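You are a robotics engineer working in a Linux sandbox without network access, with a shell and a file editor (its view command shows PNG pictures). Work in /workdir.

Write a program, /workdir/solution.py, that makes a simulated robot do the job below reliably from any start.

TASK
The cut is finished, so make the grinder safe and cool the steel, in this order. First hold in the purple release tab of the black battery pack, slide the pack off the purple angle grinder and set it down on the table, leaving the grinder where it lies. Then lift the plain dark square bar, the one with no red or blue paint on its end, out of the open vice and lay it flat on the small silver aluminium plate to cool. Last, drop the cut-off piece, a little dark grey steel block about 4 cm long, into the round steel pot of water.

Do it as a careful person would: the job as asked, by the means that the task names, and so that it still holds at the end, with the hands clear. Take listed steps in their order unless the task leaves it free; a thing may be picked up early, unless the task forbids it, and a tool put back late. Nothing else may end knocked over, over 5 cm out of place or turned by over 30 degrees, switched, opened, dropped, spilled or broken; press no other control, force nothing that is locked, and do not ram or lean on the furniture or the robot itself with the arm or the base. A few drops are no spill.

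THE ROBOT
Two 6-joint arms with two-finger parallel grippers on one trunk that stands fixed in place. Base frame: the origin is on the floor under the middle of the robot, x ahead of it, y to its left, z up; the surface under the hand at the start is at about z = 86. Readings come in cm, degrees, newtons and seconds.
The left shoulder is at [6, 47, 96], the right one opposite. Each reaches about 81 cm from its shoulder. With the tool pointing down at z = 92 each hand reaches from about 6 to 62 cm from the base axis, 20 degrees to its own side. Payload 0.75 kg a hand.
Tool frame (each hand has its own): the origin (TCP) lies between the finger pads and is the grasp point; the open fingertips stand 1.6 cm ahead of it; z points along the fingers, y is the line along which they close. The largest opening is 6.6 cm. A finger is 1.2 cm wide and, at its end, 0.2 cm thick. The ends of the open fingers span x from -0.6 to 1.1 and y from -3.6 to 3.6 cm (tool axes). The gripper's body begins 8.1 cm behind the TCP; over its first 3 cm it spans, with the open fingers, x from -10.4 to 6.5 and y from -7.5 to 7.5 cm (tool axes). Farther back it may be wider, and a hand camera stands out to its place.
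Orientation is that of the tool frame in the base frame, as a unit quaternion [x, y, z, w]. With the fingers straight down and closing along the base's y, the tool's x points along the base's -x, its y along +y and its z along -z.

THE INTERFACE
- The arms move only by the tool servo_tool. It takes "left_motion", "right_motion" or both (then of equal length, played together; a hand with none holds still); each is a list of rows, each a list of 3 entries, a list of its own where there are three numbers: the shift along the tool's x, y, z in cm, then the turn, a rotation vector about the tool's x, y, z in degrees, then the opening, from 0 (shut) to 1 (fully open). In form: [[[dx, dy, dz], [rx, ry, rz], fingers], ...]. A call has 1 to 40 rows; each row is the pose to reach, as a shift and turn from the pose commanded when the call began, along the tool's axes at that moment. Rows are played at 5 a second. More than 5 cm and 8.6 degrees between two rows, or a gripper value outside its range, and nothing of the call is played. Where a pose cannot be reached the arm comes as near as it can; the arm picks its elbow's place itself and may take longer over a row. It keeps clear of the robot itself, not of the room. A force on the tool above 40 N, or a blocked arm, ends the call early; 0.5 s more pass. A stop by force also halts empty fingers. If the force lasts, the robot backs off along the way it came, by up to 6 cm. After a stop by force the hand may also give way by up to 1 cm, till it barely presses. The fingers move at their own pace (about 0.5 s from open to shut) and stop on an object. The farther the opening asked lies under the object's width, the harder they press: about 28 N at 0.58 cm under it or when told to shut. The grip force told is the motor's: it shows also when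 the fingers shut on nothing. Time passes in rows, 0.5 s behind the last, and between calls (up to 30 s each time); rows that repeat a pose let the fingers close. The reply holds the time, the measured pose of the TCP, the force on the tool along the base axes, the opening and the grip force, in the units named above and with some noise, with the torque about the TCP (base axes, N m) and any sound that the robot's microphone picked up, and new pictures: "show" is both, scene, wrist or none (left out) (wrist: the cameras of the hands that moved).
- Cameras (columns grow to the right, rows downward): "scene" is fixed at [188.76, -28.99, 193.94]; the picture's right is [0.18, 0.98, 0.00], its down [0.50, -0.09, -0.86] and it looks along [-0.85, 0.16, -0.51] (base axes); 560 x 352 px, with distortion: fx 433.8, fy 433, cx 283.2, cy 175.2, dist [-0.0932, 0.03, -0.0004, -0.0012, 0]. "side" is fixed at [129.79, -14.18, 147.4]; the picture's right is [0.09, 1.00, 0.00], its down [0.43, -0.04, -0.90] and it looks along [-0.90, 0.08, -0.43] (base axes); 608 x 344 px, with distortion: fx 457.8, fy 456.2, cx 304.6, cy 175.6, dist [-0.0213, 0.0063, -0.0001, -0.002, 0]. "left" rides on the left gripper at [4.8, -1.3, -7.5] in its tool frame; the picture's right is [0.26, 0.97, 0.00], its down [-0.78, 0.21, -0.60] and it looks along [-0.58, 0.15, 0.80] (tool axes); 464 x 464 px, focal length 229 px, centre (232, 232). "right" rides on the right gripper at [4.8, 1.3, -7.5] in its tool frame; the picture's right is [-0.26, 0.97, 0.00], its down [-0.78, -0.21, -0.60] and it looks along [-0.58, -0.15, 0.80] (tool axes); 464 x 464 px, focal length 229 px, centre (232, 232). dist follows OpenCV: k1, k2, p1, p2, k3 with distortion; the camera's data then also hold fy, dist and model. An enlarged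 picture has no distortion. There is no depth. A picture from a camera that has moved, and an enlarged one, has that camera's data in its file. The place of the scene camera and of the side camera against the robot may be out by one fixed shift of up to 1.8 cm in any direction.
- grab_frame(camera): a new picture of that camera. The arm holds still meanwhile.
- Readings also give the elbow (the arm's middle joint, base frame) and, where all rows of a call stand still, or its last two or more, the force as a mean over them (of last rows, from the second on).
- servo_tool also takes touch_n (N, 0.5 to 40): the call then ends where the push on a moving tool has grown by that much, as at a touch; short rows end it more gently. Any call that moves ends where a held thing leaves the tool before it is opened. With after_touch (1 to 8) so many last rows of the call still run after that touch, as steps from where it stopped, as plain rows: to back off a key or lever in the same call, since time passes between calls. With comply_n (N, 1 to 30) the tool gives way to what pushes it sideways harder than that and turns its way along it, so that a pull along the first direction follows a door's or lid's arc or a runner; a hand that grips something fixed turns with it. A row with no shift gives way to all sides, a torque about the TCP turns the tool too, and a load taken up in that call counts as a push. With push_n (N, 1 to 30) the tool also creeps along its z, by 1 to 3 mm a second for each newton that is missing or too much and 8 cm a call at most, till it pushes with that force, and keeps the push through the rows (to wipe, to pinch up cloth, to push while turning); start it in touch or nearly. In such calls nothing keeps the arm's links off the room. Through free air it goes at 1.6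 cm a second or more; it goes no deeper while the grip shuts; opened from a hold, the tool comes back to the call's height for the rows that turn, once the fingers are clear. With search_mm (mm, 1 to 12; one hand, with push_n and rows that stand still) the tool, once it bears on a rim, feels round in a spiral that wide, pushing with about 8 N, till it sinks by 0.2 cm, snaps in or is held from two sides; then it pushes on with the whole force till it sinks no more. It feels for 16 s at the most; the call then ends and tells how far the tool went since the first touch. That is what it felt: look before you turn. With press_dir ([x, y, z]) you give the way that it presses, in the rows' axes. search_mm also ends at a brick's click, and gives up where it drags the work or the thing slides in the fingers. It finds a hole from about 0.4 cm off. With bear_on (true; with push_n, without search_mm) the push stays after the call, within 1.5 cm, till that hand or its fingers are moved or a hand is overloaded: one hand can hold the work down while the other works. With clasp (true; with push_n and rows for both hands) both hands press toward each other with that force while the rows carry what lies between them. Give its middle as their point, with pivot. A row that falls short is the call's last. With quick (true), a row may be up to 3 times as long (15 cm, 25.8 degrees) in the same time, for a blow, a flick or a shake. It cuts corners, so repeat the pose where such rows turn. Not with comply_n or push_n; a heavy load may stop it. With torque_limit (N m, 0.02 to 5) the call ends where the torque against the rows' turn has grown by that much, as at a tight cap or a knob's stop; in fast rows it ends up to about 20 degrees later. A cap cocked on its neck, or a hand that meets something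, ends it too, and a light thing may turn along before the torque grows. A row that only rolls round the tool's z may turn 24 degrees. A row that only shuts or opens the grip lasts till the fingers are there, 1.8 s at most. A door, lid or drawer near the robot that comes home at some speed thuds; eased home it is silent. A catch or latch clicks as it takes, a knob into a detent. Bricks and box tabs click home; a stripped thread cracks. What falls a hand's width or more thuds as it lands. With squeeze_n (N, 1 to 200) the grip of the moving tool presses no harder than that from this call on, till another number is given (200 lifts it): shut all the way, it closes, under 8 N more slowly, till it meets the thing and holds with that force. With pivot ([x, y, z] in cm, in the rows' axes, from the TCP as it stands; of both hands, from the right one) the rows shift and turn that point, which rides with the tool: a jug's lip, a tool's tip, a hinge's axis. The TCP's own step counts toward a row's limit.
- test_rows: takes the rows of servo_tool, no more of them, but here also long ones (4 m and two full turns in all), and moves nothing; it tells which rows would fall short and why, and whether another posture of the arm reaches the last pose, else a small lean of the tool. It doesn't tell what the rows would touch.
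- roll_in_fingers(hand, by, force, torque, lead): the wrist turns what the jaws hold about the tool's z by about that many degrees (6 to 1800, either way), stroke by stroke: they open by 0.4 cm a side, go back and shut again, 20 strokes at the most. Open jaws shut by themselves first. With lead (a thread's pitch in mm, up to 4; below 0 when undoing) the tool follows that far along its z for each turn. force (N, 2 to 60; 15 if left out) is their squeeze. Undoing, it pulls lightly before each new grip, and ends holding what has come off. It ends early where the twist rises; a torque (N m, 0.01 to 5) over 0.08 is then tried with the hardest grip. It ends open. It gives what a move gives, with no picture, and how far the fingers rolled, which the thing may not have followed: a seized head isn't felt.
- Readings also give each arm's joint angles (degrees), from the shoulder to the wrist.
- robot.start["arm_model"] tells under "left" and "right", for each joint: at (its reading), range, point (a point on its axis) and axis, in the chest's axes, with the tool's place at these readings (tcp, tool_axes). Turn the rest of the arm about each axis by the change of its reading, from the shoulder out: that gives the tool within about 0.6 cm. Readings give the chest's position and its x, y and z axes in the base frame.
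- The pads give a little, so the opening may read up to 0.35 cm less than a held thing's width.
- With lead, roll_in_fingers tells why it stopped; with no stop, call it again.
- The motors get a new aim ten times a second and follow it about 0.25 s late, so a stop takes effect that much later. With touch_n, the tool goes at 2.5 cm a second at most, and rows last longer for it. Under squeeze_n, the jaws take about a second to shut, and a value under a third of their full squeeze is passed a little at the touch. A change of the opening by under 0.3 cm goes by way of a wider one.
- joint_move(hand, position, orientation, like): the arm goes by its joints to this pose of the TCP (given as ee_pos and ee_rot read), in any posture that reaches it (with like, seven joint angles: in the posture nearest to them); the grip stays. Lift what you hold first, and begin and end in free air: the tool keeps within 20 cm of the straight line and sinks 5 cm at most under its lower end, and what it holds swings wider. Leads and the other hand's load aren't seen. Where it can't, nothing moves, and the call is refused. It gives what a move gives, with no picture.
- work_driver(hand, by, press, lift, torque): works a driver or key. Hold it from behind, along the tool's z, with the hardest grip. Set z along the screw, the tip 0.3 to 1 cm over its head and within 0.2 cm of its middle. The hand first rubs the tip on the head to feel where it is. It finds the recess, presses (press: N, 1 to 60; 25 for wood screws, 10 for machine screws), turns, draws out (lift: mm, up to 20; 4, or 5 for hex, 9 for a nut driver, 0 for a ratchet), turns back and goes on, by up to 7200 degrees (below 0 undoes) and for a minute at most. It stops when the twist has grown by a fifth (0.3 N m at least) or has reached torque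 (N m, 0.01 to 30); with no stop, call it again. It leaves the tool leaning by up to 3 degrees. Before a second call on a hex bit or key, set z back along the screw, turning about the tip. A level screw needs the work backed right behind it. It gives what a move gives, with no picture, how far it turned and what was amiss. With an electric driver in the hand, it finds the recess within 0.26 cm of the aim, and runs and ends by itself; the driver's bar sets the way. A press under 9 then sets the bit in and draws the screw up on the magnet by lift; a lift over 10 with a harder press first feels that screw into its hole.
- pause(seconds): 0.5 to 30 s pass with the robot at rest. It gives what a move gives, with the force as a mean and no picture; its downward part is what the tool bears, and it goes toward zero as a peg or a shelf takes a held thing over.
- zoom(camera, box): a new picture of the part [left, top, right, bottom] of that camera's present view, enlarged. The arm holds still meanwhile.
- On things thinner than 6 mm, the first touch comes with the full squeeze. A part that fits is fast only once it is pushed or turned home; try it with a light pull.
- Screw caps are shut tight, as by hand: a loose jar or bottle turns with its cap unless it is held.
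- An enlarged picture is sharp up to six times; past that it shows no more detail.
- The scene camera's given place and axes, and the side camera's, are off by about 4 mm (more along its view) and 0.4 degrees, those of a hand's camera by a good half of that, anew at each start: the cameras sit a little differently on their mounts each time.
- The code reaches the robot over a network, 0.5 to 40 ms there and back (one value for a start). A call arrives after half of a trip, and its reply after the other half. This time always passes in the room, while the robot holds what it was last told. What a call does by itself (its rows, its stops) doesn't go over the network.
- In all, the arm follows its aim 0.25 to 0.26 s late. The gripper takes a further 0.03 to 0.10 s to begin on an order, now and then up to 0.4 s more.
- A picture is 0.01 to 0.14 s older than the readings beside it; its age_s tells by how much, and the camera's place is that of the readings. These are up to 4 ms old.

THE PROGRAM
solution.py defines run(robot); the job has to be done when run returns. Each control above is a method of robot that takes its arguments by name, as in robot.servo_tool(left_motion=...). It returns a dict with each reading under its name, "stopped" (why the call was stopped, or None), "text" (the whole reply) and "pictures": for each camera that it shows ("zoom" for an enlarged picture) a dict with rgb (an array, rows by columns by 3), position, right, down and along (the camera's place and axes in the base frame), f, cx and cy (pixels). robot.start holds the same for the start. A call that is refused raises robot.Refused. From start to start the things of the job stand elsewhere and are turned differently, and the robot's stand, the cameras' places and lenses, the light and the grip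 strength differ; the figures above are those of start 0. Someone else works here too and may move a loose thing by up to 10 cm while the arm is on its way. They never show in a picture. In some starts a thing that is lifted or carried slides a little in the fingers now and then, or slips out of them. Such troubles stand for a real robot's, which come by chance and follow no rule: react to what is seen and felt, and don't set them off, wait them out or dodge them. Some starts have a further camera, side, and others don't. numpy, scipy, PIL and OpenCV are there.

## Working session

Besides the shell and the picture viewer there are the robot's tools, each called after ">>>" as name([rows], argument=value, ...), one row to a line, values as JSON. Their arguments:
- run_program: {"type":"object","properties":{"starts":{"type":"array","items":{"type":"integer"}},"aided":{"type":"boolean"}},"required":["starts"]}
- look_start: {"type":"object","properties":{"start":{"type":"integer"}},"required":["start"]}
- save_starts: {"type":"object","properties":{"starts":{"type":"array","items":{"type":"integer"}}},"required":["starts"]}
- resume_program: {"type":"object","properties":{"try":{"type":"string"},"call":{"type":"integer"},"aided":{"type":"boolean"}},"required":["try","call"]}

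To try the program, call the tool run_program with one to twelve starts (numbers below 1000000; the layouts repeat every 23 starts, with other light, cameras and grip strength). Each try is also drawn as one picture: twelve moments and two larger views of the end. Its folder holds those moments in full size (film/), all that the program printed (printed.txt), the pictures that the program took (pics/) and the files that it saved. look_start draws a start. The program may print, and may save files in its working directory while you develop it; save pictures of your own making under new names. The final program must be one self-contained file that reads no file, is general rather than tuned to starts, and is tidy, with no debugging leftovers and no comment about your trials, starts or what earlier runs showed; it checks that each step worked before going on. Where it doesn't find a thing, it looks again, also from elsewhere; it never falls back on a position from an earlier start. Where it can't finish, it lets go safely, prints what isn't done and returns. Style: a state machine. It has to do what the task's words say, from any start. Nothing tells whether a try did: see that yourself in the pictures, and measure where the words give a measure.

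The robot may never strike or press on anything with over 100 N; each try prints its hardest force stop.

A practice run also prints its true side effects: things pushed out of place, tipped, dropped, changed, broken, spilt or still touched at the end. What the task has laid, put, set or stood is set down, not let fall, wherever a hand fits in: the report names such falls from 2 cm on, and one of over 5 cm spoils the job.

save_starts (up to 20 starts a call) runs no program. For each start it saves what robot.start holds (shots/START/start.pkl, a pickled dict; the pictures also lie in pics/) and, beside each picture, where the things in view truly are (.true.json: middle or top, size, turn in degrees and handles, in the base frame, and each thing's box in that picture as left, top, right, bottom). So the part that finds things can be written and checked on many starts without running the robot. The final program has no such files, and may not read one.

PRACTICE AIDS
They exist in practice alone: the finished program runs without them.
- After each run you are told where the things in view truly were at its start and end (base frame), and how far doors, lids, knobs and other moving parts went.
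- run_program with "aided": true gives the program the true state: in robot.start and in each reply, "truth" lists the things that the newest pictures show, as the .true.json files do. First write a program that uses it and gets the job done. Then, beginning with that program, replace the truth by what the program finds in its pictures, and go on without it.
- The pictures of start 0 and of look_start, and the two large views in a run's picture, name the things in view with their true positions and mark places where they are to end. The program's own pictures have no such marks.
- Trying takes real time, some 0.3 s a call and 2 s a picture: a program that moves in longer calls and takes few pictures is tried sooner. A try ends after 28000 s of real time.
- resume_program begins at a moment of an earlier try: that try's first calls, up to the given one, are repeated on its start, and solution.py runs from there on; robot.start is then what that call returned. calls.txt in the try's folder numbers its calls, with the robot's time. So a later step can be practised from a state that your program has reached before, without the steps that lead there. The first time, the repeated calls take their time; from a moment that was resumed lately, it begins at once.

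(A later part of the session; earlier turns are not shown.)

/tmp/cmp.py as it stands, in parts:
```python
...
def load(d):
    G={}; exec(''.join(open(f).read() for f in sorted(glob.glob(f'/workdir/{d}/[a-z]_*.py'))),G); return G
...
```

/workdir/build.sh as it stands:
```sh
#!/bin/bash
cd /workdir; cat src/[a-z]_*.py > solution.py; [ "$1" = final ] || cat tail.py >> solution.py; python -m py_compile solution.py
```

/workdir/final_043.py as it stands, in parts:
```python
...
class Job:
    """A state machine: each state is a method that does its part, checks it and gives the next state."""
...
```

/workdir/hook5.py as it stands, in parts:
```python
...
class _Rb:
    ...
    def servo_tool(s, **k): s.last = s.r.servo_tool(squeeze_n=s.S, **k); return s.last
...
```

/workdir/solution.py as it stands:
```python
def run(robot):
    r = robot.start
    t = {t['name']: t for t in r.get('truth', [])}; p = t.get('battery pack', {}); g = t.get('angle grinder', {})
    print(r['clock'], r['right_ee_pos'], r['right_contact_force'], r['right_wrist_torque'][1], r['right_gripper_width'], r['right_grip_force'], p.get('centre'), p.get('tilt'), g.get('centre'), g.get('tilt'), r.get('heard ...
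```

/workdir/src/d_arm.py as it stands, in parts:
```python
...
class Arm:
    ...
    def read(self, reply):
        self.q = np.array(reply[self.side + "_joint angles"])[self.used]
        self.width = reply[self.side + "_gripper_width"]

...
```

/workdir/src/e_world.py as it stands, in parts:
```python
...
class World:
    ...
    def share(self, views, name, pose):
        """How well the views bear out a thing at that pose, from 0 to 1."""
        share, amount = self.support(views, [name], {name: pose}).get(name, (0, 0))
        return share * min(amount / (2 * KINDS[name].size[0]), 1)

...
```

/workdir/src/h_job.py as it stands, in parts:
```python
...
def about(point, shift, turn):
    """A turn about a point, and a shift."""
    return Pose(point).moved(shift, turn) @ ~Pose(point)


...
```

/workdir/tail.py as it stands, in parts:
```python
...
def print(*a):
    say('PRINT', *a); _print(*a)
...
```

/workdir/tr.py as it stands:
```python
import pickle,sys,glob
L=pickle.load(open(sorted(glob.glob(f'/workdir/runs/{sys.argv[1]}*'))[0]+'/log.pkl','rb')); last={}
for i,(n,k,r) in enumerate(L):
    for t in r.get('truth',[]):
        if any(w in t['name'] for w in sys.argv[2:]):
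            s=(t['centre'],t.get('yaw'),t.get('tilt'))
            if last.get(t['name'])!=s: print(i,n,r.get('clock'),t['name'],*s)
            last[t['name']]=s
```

```bash
cd /workdir && cat > t21.py <<'E'
"""replay logged runs and print the tilt check's shares"""
import sys,glob,pickle,cv2,numpy as np
from multiprocessing import Pool
src=''.join(open(f).read() for f in sorted(glob.glob('/workdir/src/[a-z]_*.py')))
class End(BaseException): pass
def one(d):
    L=pickle.load(open(d+'/log.pkl','rb')); G={}; exec(compile(src,'sol','exec'),G); out=[]
    def un(r):
        r=dict(r); r['pictures']={k:dict(p,rgb=cv2.imdecode(p['rgb'],1)) for k,p in r.get('pictures',{}).items()}; return r
    class R:
        Refused=KeyError; start=un(L[0][2]); i=0
        def __getattr__(s,n):
            def f(**k):
                s.i+=1
                if s.i>=len(L) or L[s.i][0]!=n: out.append(f'diverged {s.i}'); raise End
                return un(L[s.i][2])
            return f
    J=G['Job']; f=J.slide_pack
    def g(s):
        try: return f(s)
        finally:
            W=s.world; T=[W['grinder']@G['about'](15*G['X'],0,t*G['Y']) for t in (0,1,2,3,4,5,6)]
            out.append(str(np.round([W.share(s.eyes.views,'grinder',p) for p in T],2))+str([(v.camera,round(float(W.share([v],'grinder',T[0])),2)) for v in s.eyes.views])); raise End
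    g.__name__='slide_pack'; J.slide_pack=g
    try: J(R()).run()
    except End: pass
    return d[-14:],out
if __name__=='__main__':
    for r in Pool(3).imap(one,[d for a in sys.argv[1:] for d in sorted(glob.glob(f'/workdir/runs/{a}*'))]): print(*r)
E
./build.sh && cat >> solution.py <<'E'
def _stop(s): return None
_stop.__name__='find_bar'; Job.find_bar=_stop
_f=Job.slide_pack
def _g(s):
    try: return _f(s)
    finally:
        W=s.world; T=[W['grinder']@about(15*X,0,t*Y) for t in (0,1,2,3,4,5,6)]
        print(np.round([W.share(s.eyes.views,'grinder',p) for p in T],2),[(v.camera,round(float(W.share([v],'grinder',T[0])),2)) for v in s.eyes.views])
_g.__name__='slide_pack'; Job.slide_pack=_g
E
timeout 500 python t21.py 057_start220 057_start2 057_start16 057_start57 057_start44
```

```text
s/057_start220 ["[0.63 0.58 0.52 0.46 0.36 0.3  0.26][('scene', 0.7), ('side', 0.57), ('right', 0.2)]"]
uns/057_start2 ["[0.65 0.56 0.47 0.42 0.39 0.39 0.36][('scene', 0.75), ('side', 0.45), ('right', 0.17)]"]
s/057_start220 ["[0.63 0.58 0.52 0.46 0.36 0.3  0.26][('scene', 0.7), ('side', 0.57), ('right', 0.2)]"]
ns/057_start16 ["[0.71 0.64 0.49 0.37 0.28 0.23 0.21][('scene', 0.8), ('side', 0.65), ('right', 0.2)]"]
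ns/057_start57 ["[0.62 0.58 0.56 0.54 0.5  0.44 0.39][('scene', 0.77), ('side', 0.5), ('right', 0.15)]"]
ns/057_start44 ["[0.67 0.57 0.45 0.37 0.32 0.29 0.26][('scene', 0.7), ('side', 0.53), ('right', 0.11)]"]
```

>>> run_program(starts=[232], aided=true)

```text
start 232: the program ran to its end; ended at 74 s after 41 calls; force stops 0; side effects: none; picture: runs/064_start232/film.png
truly, at the start (base frame, cm): angle grinder middle [52.4, -29.7, 90.8], turned 0.0 degrees; square steel bar middle [47.6, -2.5, 95.1], turned 90.0 degrees; aluminium coupon middle [42.8, 28.5, 86.2], turned -66.0 degrees; steel sample middle [39.0, 14.8, 86.6], turned 155.0 degrees; quench pot middle [33.0, -5.0, 92.5], turned 90.0 degrees; battery release tab middle [35.5, -25.5, 96.2], turned to -0.0 degrees (shut 0.0, open 14.0); battery pack middle [38.3, -25.5, 92.1], turned 0.0 degrees; ear defenders middle [40.0, 65.0, 90.1], turned 90.0 degrees; vice jaw middle [54.0, -5.0, 92.5], slid to 3.0 (shut 0.0, open 3.2)
truly, at the end (base frame, cm): angle grinder middle [52.9, -29.6, 90.8], turned 0.0 degrees; square steel bar middle [47.6, -2.5, 95.1], turned 90.0 degrees; aluminium coupon middle [42.8, 28.5, 86.2], turned -66.0 degrees; steel sample middle [39.0, 14.8, 86.6], turned 155.0 degrees; quench pot middle [33.0, -5.0, 92.5], turned 90.0 degrees; battery pack middle [35.4, -36.2, 89.6], turned -12.0 degrees; grinder switch middle [55.1, -28.8, 89.6], slid to 0.0 (shut 0.0, open 1.2); cut-off disc middle [65.9, -25.5, 94.3], turned to -0.0 degrees (shut 0.0, open 360.0); vice jaw middle [54.0, -5.0, 92.5], slid to 3.0 (shut 0.0, open 3.2); ear defenders middle [40.0, 65.0, 90.1], turned 90.0 degrees; vice screw handle middle [65.0, -5.0, 91.6], turned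 to 2700.0 degrees (shut 0.0, open 2880.0)
truly, parts that move: battery release tab turns from 0 (shut) to 14 (open) degrees: -0 at the start, -0 to 14 on the way, -0 at the end; vice jaw slides from 0 (shut) to 32 (open) mm: 30 at the start, 30 to 30 on the way, 30 at the end; grinder switch slides from 0 (shut) to 12 (open) mm: 0 at the start, 0 to 0 on the way, 0 at the end; cut-off disc turns from 0 (shut) to 360 (open) degrees: 0 at the start, 0 to 0 on the way, -0 at the end; vice screw handle turns from 0 (shut) to 2880 (open) degrees: 2700 at the start, 2700 to 2700 on the way, 2700 at the end
[0.64 0.65 0.56 0.43 0.33 0.28 0.24] [('scene', 0.73), ('side', 0.54), ('right', 0.25)]
slide_pack: stopped in row 14 (right hand): the held thing left the tool; the commanded pose is now the measured one
Not done: the bar is not laid on the plate
Not done: the piece is not in the pot
```

```bash
cd /workdir && awk '/== free_pack/{p=1} /== (set_pack|find_bar|find_pack)/{p=0} p' runs/064_start232/out.txt | grep -v "firm\|view" | cut -c1-150; python tr.py 064 "battery pack" "tab" | head -30; sed -n 26,40p runs/064_start232/calls.txt; cat > solution.py <<'E'
import numpy as np
from scipy.spatial.transform import Rotation
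def run(robot):
    r = robot.start
    def show(r):
        t = {t['name']: t for t in r.get('truth', [])}; p = t.get('battery pack', {}); g = t.get('angle grinder', {})
        print(r['clock'], r['right_ee_pos'], r['right_contact_force'], r['right_wrist_torque'][1], r['right_gripper_width'], r['right_grip_force'], p.get('centre'), p.get('tilt'), g.get('centre'), r.get('heard', ''), (r['stopped'] or '')[:50])
    show(r)
    for k in range(16):
        R = Rotation.from_quat(r['right_ee_rot']).as_matrix()
        d = (R.T @ [0, 0, 0.6]).tolist()
        r = robot.servo_tool(right_motion=[[d, [0, 0, 0], 0]], show='wrist'); show(r)
        if r['stopped']: break
E
```

```text
== free_pack call 27 t 81
      line 28 [ 38.67 -25.36  96.02] err [-0.16  0.19  0.67] [ 0.3  -0.62 -0.22] F [-22.5  -8.8   6. ] w 5.41
      line 29 [ 39.01 -25.36  96.16] err [-0.15  0.29  0.6 ] [ 0.16 -1.08 -0.36] F [-22.6  -8.    5. ] w 5.47
   ! 30 None pop
      line 30 [ 39.35 -25.35  96.29] err [-0.27  0.31  0.7 ] [ 0.57 -0.53 -0.33] F [-21.1  -9.1   8.8] w 5.53
== slide_pack call 30 t 87
      line 31 [ 39.08 -25.05  98.79] err [ 0.01  0.01 -0.68] [-0.33  0.54 -0.06] F [ -1.5  -0.3 -13.7] w 5.53
      line 32 [ 38.85 -25.36  99.72] err [-0.01  0.08 -0.43] [-0.47  0.51  0.26] F [18.4 12.7 -2.4] w 5.50
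   held [('battery ', [38.9, -25.5, 94.6], 1)]
   ! 36 stopped in row 14 (right hand): the held thing left the tool; the commanded pose is now the measured one None
PRINT [0.64 0.65 0.56 0.43 0.33 0.28 0.24] [('scene', 0.73), ('side', 0.54), ('right', 0.25)]
PRINT slide_pack: stopped in row 14 (right hand): the held thing left the tool; the commanded pose is now the measured one
== recover call 36 t 106
      grip 6.60 6.56
   let go
0 start 0.0 battery release tab [35.5, -25.5, 96.2] None None
0 start 0.0 battery pack [38.3, -25.5, 92.1] 0.0 0
27 servo_tool 54.2 battery release tab [35.8, -25.5, 96.1] None None
28 servo_tool 55.5 battery release tab [36.0, -25.4, 96.2] None None
28 servo_tool 55.5 battery pack [38.5, -25.4, 92.1] 0.0 0
29 servo_tool 57.1 battery release tab [36.3, -25.2, 96.2] None None
29 servo_tool 57.1 battery pack [38.8, -25.3, 92.2] 0.0 0
30 servo_tool 58.6 battery release tab [36.4, -25.2, 96.4] None None
30 servo_tool 58.6 battery pack [38.7, -25.2, 92.3] 0.0 3
31 servo_tool 60.8 battery release tab [36.5, -25.3, 97.6] None None
31 servo_tool 60.8 battery pack [38.8, -25.3, 93.4] 0.0 4
32 servo_tool 63.5 battery release tab [36.3, -25.5, 98.5] None None
32 servo_tool 63.5 battery pack [38.9, -25.5, 94.6] 0.0 1
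36 servo_tool 69.7 battery pack [35.4, -36.2, 89.6] -12.0 90
36 servo_tool 69.7 battery release tab [31.8, -39.6, 89.6] None None
26 52.3 s servo_tool
27 54.2 s servo_tool
28 55.5 s servo_tool
29 57.1 s servo_tool
30 58.6 s servo_tool
31 60.8 s servo_tool
32 63.5 s servo_tool
33 63.5 s zoom
34 63.8 s zoom
35 64.1 s grab_frame
36 69.7 s servo_tool
37 71.6 s servo_tool
38 73.6 s servo_tool
39 73.7 s zoom
40 73.9 s zoom
```

>>> resume_program(try="064_start232", call=32, aided=true)

```text
start 232: the program ran to its end; ended at 66 s after 3 calls; force stops 0; side effects: none; picture: runs/065_start232/film.png
truly, at the start (base frame, cm): angle grinder middle [52.4, -29.7, 90.8], turned 0.0 degrees; square steel bar middle [47.6, -2.5, 95.1], turned 90.0 degrees; aluminium coupon middle [42.8, 28.5, 86.2], turned -66.0 degrees; steel sample middle [39.0, 14.8, 86.6], turned 155.0 degrees; quench pot middle [33.0, -5.0, 92.5], turned 90.0 degrees; battery release tab middle [35.5, -25.5, 96.2], turned to -0.0 degrees (shut 0.0, open 14.0); battery pack middle [38.3, -25.5, 92.1], turned 0.0 degrees; ear defenders middle [40.0, 65.0, 90.1], turned 90.0 degrees; vice jaw middle [54.0, -5.0, 92.5], slid to 3.0 (shut 0.0, open 3.2)
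truly, at the end (base frame, cm): angle grinder middle [52.9, -29.7, 90.8], turned 0.0 degrees; square steel bar middle [47.6, -2.5, 95.1], turned 90.0 degrees; aluminium coupon middle [42.8, 28.5, 86.2], turned -66.0 degrees; steel sample middle [39.0, 14.8, 86.6], turned 155.0 degrees; quench pot middle [33.0, -5.0, 92.5], turned 90.0 degrees; battery pack middle [29.2, -26.5, 88.6], turned 158.0 degrees; grinder switch middle [55.1, -28.9, 89.6], slid to 0.0 (shut 0.0, open 1.2); vice jaw middle [54.0, -5.0, 92.5], slid to 3.0 (shut 0.0, open 3.2); cut-off disc middle [65.9, -25.4, 94.3], turned to -0.0 degrees (shut 0.0, open 360.0); vice screw handle middle [65.0, -5.0, 91.6], turned to 2700.0 degrees (shut 0.0, open 2880.0); ear defenders middle [40.0, 65.0, 90.1], turned 90.0 degrees
truly, parts that move: battery release tab turns from 0 (shut) to 14 (open) degrees: -0 at the start, -0 to 14 on the way, 14 at the end; vice jaw slides from 0 (shut) to 32 (open) mm: 30 at the start, 30 to 30 on the way, 30 at the end; cut-off disc turns from 0 (shut) to 360 (open) degrees: 0 at the start, 0 to 0 on the way, -0 at the end; vice screw handle turns from 0 (shut) to 2880 (open) degrees: 2700 at the start, 2700 to 2700 on the way, 2700 at the end; grinder switch slides from 0 (shut) to 12 (open) mm: 0 at the start, 0 to 0 on the way, 0 at the end
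63.3 [38.96, -25.59, 99.02] [19.2, 11.5, -3.2] 0.47 5.49 33.3 [38.9, -25.5, 94.5] 0 [52.9, -29.6, 90.8]  
64.1 [38.81, -25.69, 99.23] [3.2, 2.3, -15.7] -0.4 5.44 33.2 [38.7, -25.6, 94.8] 0 [52.9, -29.6, 90.8]  
64.8 [38.77, -25.76, 99.83] [3.1, 1.5, -14.6] -0.31 5.44 33.6 [38.7, -25.6, 95.3] 0 [52.9, -29.7, 90.8]  
66.4 [38.76, -25.8, 101.23] [-4.0, -2.7, -2.3] -0.32 0.01 24.1 [29.2, -26.5, 88.6] 90 [52.9, -29.7, 90.8]  stopped in row 1 (right hand): the held thing left
```

>>> resume_program(try="059_start232", call=31, aided=true)

```text
start 232: the program ran to its end; ended at 74 s after 16 calls; force stops 0; side effects: battery a is still touched; battery a release is still touched; picture: runs/066_start232/film.png
truly, at the start (base frame, cm): angle grinder middle [52.4, -29.7, 90.8], turned 0.0 degrees; square steel bar middle [47.6, -2.5, 95.1], turned 90.0 degrees; aluminium coupon middle [42.8, 28.5, 86.2], turned -66.0 degrees; steel sample middle [39.0, 14.8, 86.6], turned 155.0 degrees; quench pot middle [33.0, -5.0, 92.5], turned 90.0 degrees; battery release tab middle [35.5, -25.5, 96.2], turned to -0.0 degrees (shut 0.0, open 14.0); battery pack middle [38.3, -25.5, 92.1], turned 0.0 degrees; ear defenders middle [40.0, 65.0, 90.1], turned 90.0 degrees; vice jaw middle [54.0, -5.0, 92.5], slid to 3.0 (shut 0.0, open 3.2)
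truly, at the end (base frame, cm): angle grinder middle [52.9, -29.7, 90.8], turned 0.0 degrees; square steel bar middle [47.6, -2.5, 95.1], turned 90.0 degrees; aluminium coupon middle [42.8, 28.5, 86.2], turned -66.0 degrees; steel sample middle [39.0, 14.8, 86.6], turned 155.0 degrees; quench pot middle [33.0, -5.0, 92.5], turned 90.0 degrees; battery release tab middle [36.0, -25.9, 108.4], turned to 14.0 degrees (shut 0.0, open 14.0); battery pack middle [38.5, -25.9, 104.4], turned 0.0 degrees; grinder switch middle [55.1, -29.0, 89.6], slid to 0.0 (shut 0.0, open 1.2); vice jaw middle [54.0, -5.0, 92.5], slid to 3.0 (shut 0.0, open 3.2); cut-off disc middle [65.9, -25.4, 94.3], turned to 0.0 degrees (shut 0.0, open 360.0); ear defenders middle [40.0, 65.0, 90.1], turned 90.0 degrees; vice screw handle middle [65.0, -5.0, 91.6], turned to 2700.0 degrees (shut 0.0, open 2880.0)
truly, parts that move: battery release tab turns from 0 (shut) to 14 (open) degrees: -0 at the start, -0 to 14 on the way, 14 at the end; vice jaw slides from 0 (shut) to 32 (open) mm: 30 at the start, 30 to 30 on the way, 30 at the end; cut-off disc turns from 0 (shut) to 360 (open) degrees: 0 at the start, 0 to 0 on the way, 0 at the end; vice screw handle turns from 0 (shut) to 2880 (open) degrees: 2700 at the start, 2700 to 2700 on the way, 2700 at the end; grinder switch slides from 0 (shut) to 12 (open) mm: 0 at the start, 0 to 0 on the way, 0 at the end
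62.0 [38.84, -25.56, 99.09] [19.8, 12.0, -3.3] 0.4 5.47 33.3 [38.7, -25.6, 94.6] 0 [52.9, -29.6, 90.8]  
62.7 [38.7, -25.63, 99.25] [3.1, 2.1, -15.8] -0.39 5.47 32.7 [38.5, -25.7, 94.7] 1 [52.9, -29.7, 90.8]  
63.4 [38.67, -25.7, 99.89] [2.2, 3.3, -15.8] -0.39 5.47 33.3 [38.5, -25.7, 95.4] 1 [52.9, -29.7, 90.8]  
64.2 [38.63, -25.74, 100.46] [3.1, 3.2, -15.5] -0.38 5.47 33.3 [38.5, -25.8, 95.9] 1 [52.9, -29.7, 90.8]  
64.9 [38.67, -25.73, 101.14] [2.4, 3.1, -15.8] -0.34 5.47 32.2 [38.5, -25.8, 96.6] 1 [52.9, -29.7, 90.8]  
65.6 [38.7, -25.74, 101.73] [3.0, 1.4, -14.9] -0.31 5.47 32.7 [38.5, -25.8, 97.2] 1 [52.9, -29.7, 90.8]  
66.4 [38.68, -25.75, 102.35] [2.9, 2.4, -15.8] -0.36 5.47 33.0 [38.5, -25.8, 97.8] 1 [52.9, -29.7, 90.8]  
67.1 [38.7, -25.75, 102.97] [2.8, 0.7, -14.7] -0.3 5.47 32.9 [38.5, -25.8, 98.4] 1 [52.9, -29.7, 90.8]  
67.8 [38.63, -25.78, 103.55] [2.2, 1.3, -14.8] -0.31 5.47 33.0 [38.5, -25.8, 99.0] 1 [52.9, -29.7, 90.8]  
68.6 [38.67, -25.77, 104.16] [1.6, 1.8, -13.0] -0.34 5.47 33.5 [38.5, -25.8, 99.6] 1 [52.9, -29.7, 90.8]  
69.3 [38.67, -25.77, 104.81] [2.0, 1.0, -15.3] -0.33 5.47 33.5 [38.5, -25.8, 100.3] 1 [52.9, -29.7, 90.8]  
70.1 [38.66, -25.79, 105.43] [0.6, 2.0, -14.9] -0.38 5.47 33.1 [38.5, -25.8, 100.9] 1 [52.9, -29.7, 90.8]  
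70.8 [38.66, -25.78, 106.07] [1.1, 2.2, -14.9] -0.38 5.47 33.0 [38.5, -25.8, 101.5] 1 [52.9, -29.7, 90.8]  
71.5 [38.66, -25.8, 106.78] [0.2, 0.5, -14.0] -0.39 5.47 32.4 [38.5, -25.8, 102.3] 1 [52.9, -29.7, 90.8]  
72.3 [38.64, -25.85, 107.5] [-1.7, -0.3, -14.0] -0.4 5.47 33.2 [38.5, -25.8, 103.0] 1 [52.9, -29.7, 90.8]  
73.0 [38.6, -25.87, 108.11] [-2.1, -0.3, -14.0] -0.39 5.47 32.8 [38.5, -25.9, 103.6] 1 [52.9, -29.7, 90.8]  
73.8 [38.61, -25.86, 108.93] [-5.8, -2.3, -14.7] -0.43 5.47 33.1 [38.5, -25.9, 104.4] 1 [52.9, -29.7, 90.8]
```

>>> resume_program(try="057_start220", call=33, aided=true)

```text
start 220: the program ran to its end; ended at 78 s after 12 calls; force stops 0; side effects: none; picture: runs/067_start220/film.png
truly, at the start (base frame, cm): angle grinder middle [52.4, -24.7, 90.8], turned 0.0 degrees; square steel bar middle [47.6, 2.5, 95.1], turned 90.0 degrees; aluminium coupon middle [58.5, 34.2, 86.2], turned 68.0 degrees; steel sample middle [36.0, 9.5, 86.6], turned 161.0 degrees; quench pot middle [33.0, 0.0, 92.5], turned 90.0 degrees; battery release tab middle [35.5, -20.5, 96.2], turned to -0.0 degrees (shut 0.0, open 14.0); battery pack middle [38.3, -20.5, 92.1], turned 0.0 degrees; vice jaw middle [54.0, 0.0, 92.5], slid to 3.0 (shut 0.0, open 3.2)
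truly, at the end (base frame, cm): angle grinder middle [50.9, -25.0, 90.8], turned 0.0 degrees; square steel bar middle [47.6, 2.5, 95.1], turned 90.0 degrees; aluminium coupon middle [58.5, 34.2, 86.2], turned 68.0 degrees; steel sample middle [36.0, 9.5, 86.6], turned 161.0 degrees; quench pot middle [33.0, 0.0, 92.5], turned 90.0 degrees; battery release tab middle [34.0, -20.8, 96.2], turned to -0.0 degrees (shut 0.0, open 14.0); battery pack middle [36.7, -20.8, 92.1], turned 0.0 degrees; grinder switch middle [53.1, -24.3, 89.6], slid to 0.0 (shut 0.0, open 1.2); cut-off disc middle [63.9, -20.8, 94.3], turned to 0.0 degrees (shut 0.0, open 360.0); vice jaw middle [54.0, 0.0, 92.5], slid to 3.0 (shut 0.0, open 3.2); vice screw handle middle [65.0, 0.0, 91.6], turned to 2700.0 degrees (shut 0.0, open 2880.0); ear defenders middle [40.0, 70.0, 90.1], turned 90.0 degrees
truly, parts that move: battery release tab turns from 0 (shut) to 14 (open) degrees: -0 at the start, -0 to 14 on the way, -0 at the end; vice jaw slides from 0 (shut) to 32 (open) mm: 30 at the start, 30 to 30 on the way, 30 at the end; cut-off disc turns from 0 (shut) to 360 (open) degrees: 0 at the start, 0 to 0 on the way, 0 at the end; vice screw handle turns from 0 (shut) to 2880 (open) degrees: 2700 at the start, 2700 to 2700 on the way, 2700 at the end; grinder switch slides from 0 (shut) to 12 (open) mm: 0 at the start, 0 to 0 on the way, 0 at the end
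69.3 [39.78, -20.9, 98.3] [24.2, 16.3, -10.1] 0.21 5.38 20.1 [39.1, -20.7, 93.4] 3 [53.2, -24.8, 91.4]  
70.0 [39.62, -20.97, 98.48] [7.6, 3.1, -21.3] -0.51 5.37 19.7 [38.9, -20.8, 93.6] 3 [53.0, -24.9, 91.5]  
70.8 [39.6, -21.02, 98.97] [3.9, 0.1, -23.1] -0.46 5.35 19.6 [38.8, -20.8, 94.0] 4 [52.8, -24.9, 91.8]  
71.5 [39.54, -21.05, 99.49] [5.3, 0.8, -23.8] -0.43 5.36 19.7 [38.7, -20.8, 94.5] 5 [52.7, -24.9, 92.0]  
72.2 [39.56, -21.0, 100.06] [4.0, 0.7, -23.2] -0.41 5.34 18.7 [38.7, -20.8, 95.1] 6 [52.6, -24.9, 92.3]  
73.0 [39.56, -21.02, 100.59] [3.9, 1.0, -24.1] -0.42 5.34 18.9 [38.6, -20.8, 95.6] 7 [52.4, -25.0, 92.5]  
73.7 [39.57, -21.02, 101.25] [3.0, 0.3, -24.8] -0.31 5.31 18.5 [38.5, -20.8, 96.1] 8 [52.3, -25.0, 92.8]  
74.4 [39.51, -21.05, 101.67] [4.2, 0.6, -24.3] -0.24 5.31 18.8 [38.4, -20.9, 96.6] 9 [52.1, -25.0, 93.0]  
75.1 [39.5, -21.05, 102.29] [2.6, -0.5, -25.1] -0.13 5.36 18.6 [38.3, -20.9, 97.1] 10 [51.9, -25.0, 93.3]  
75.9 [39.53, -21.03, 102.96] [1.1, -0.5, -25.0] -0.15 5.37 19.0 [38.2, -20.9, 97.8] 12 [51.7, -25.0, 93.6]  
76.6 [39.5, -21.03, 103.54] [1.9, -0.8, -25.0] -0.19 5.34 19.4 [38.1, -20.9, 98.3] 13 [51.6, -25.1, 93.9]  
77.4 [39.26, -20.96, 105.49] [-1.1, -1.3, -8.1] -0.26 4.42 0.1 [36.7, -20.9, 92.5] 1 [50.8, -25.0, 91.0]  
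78.1 [39.19, -21.03, 106.28] [-2.5, -1.3, -0.4] 0.03 0.01 15.6 [36.7, -20.8, 92.1] 0 [50.9, -25.0, 90.8]  stopped in row 1 (right hand): the held thing left
```

```bash
cd /workdir && cp final_043.py solution.py && cat >> solution.py <<'E'
def _stop(s): return None
_stop.__name__='find_bar'; Job.find_bar=_stop
E
head -3 runs/064_start232/calls.txt
```

```text
1 0.1 s zoom
2 0.5 s zoom
3 0.7 s zoom
```

>>> resume_program(try="064_start232", call=0, aided=true)

```text
refused: call: 1 to 41 in that try
```

>>> resume_program(try="059_start231", call=0, aided=true)

```text
refused: call: 1 to 138 in that try
```

```bash
cd /workdir && cat >> solution.py <<'E'
def run(robot):
    s = dict(robot.start); print(sorted(s)[:6], 'arm_model' in s, list(s.get('pictures', {})))
    s = {**robot.pause(seconds=0.5), **{k: v for k, v in s.items() if k == 'arm_model'}}; s['pictures'] = {}
    for c in ('scene', 'side'):
        try: s['pictures'][c] = robot.grab_frame(camera=c)['pictures'][c]
        except Exception: pass
    class R:
        start = s
        def __getattr__(self, n): return getattr(robot, n)
    Job(R()).run()
E
```

```text
(no output)
```

>>> resume_program(try="064_start232", call=1, aided=true)

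```text
start 232: the program ran to its end; ended at 76 s after 42 calls; force stops 0; side effects: none; picture: runs/068_start232/film.png
truly, at the start (base frame, cm): angle grinder middle [52.4, -29.7, 90.8], turned 0.0 degrees; square steel bar middle [47.6, -2.5, 95.1], turned 90.0 degrees; aluminium coupon middle [42.8, 28.5, 86.2], turned -66.0 degrees; steel sample middle [39.0, 14.8, 86.6], turned 155.0 degrees; quench pot middle [33.0, -5.0, 92.5], turned 90.0 degrees; battery release tab middle [35.5, -25.5, 96.2], turned to -0.0 degrees (shut 0.0, open 14.0); battery pack middle [38.3, -25.5, 92.1], turned 0.0 degrees; ear defenders middle [40.0, 65.0, 90.1], turned 90.0 degrees; vice jaw middle [54.0, -5.0, 92.5], slid to 3.0 (shut 0.0, open 3.2)
truly, at the end (base frame, cm): angle grinder middle [52.8, -29.6, 90.8], turned 0.0 degrees; square steel bar middle [47.6, -2.5, 95.1], turned 90.0 degrees; aluminium coupon middle [42.8, 28.5, 86.2], turned -66.0 degrees; steel sample middle [39.0, 14.8, 86.6], turned 155.0 degrees; quench pot middle [33.0, -5.0, 92.5], turned 90.0 degrees; battery pack middle [28.3, -26.1, 88.6], turned -172.0 degrees; grinder switch middle [55.0, -28.8, 89.6], slid to 0.0 (shut 0.0, open 1.2); cut-off disc middle [65.8, -25.4, 94.3], turned to -0.0 degrees (shut 0.0, open 360.0); vice jaw middle [54.0, -5.0, 92.5], slid to 3.0 (shut 0.0, open 3.2); ear defenders middle [40.0, 65.0, 90.1], turned 90.0 degrees; vice screw handle middle [65.0, -5.0, 91.6], turned to 2700.0 degrees (shut 0.0, open 2880.0)
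truly, parts that move: battery release tab turns from 0 (shut) to 14 (open) degrees: -0 at the start, -0 to 14 on the way, -0 at the end; vice jaw slides from 0 (shut) to 32 (open) mm: 30 at the start, 30 to 30 on the way, 30 at the end; grinder switch slides from 0 (shut) to 12 (open) mm: 0 at the start, 0 to 0 on the way, 0 at the end; cut-off disc turns from 0 (shut) to 360 (open) degrees: 0 at the start, 0 to 0 on the way, -0 at the end; vice screw handle turns from 0 (shut) to 2880 (open) degrees: 2700 at the start, 2700 to 2700 on the way, 2700 at the end
['2.67 times; it has an f, cx and cy of its own', 'arm_model', 'chest axes', 'chest position', 'clock', 'left_contact_force'] True ['zoom']
slide_pack: stopped in row 10 (right hand): the held thing left the tool; the commanded pose is now the measured one
Not done: the bar is not laid on the plate
Not done: the piece is not in the pot
```

```bash
cd /workdir && ./build.sh final; ls runs/059_start232/pics | grep png | sed -n 14,34p | tr '\n' ' '
```

```text
016_zoom.png 017_zoom.png 018_right.png 021_right.png 023_right.png 040_zoom.png 041_zoom.png 042_right.png 053_zoom.png 054_zoom.png 057_right.png 059_right.png 077_zoom.png 078_zoom.png 079_right.png 094_zoom.png 095_zoom.png 096_zoom.png 097_zoom.png 103_zoom.png 104_zoom.png 
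```

```bash
cd /workdir && python - <<'E'
import cv2,numpy as np
P='/workdir/runs/059_start232/pics/'
ims=[cv2.imread(P+f+'_zoom.png') for f in ('040','041','077','078')]
ims=[cv2.resize(i,(760,460)) for i in ims]
cv2.imwrite('/workdir/v/p232.png',(255*(np.vstack([np.hstack(ims[:2]),np.hstack(ims[2:])])/255.)**.7).astype('u1'))
E
```

```text
(no output)
```

View /workdir/v/p232.png

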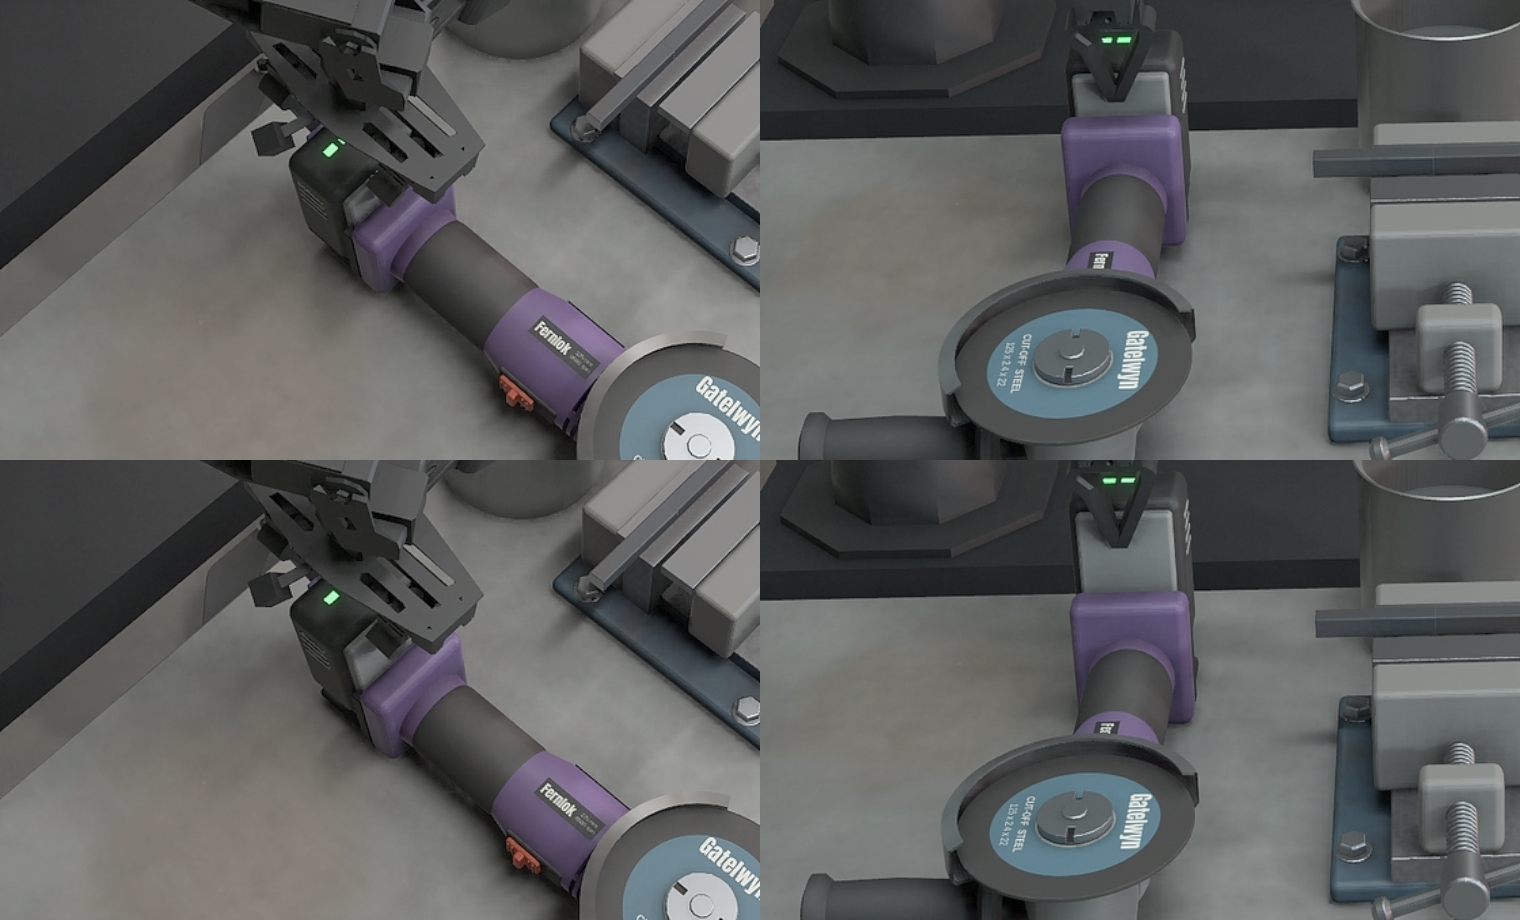

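```bash
cd /workdir && ./build.sh && echo dev
```

```text
dev
```

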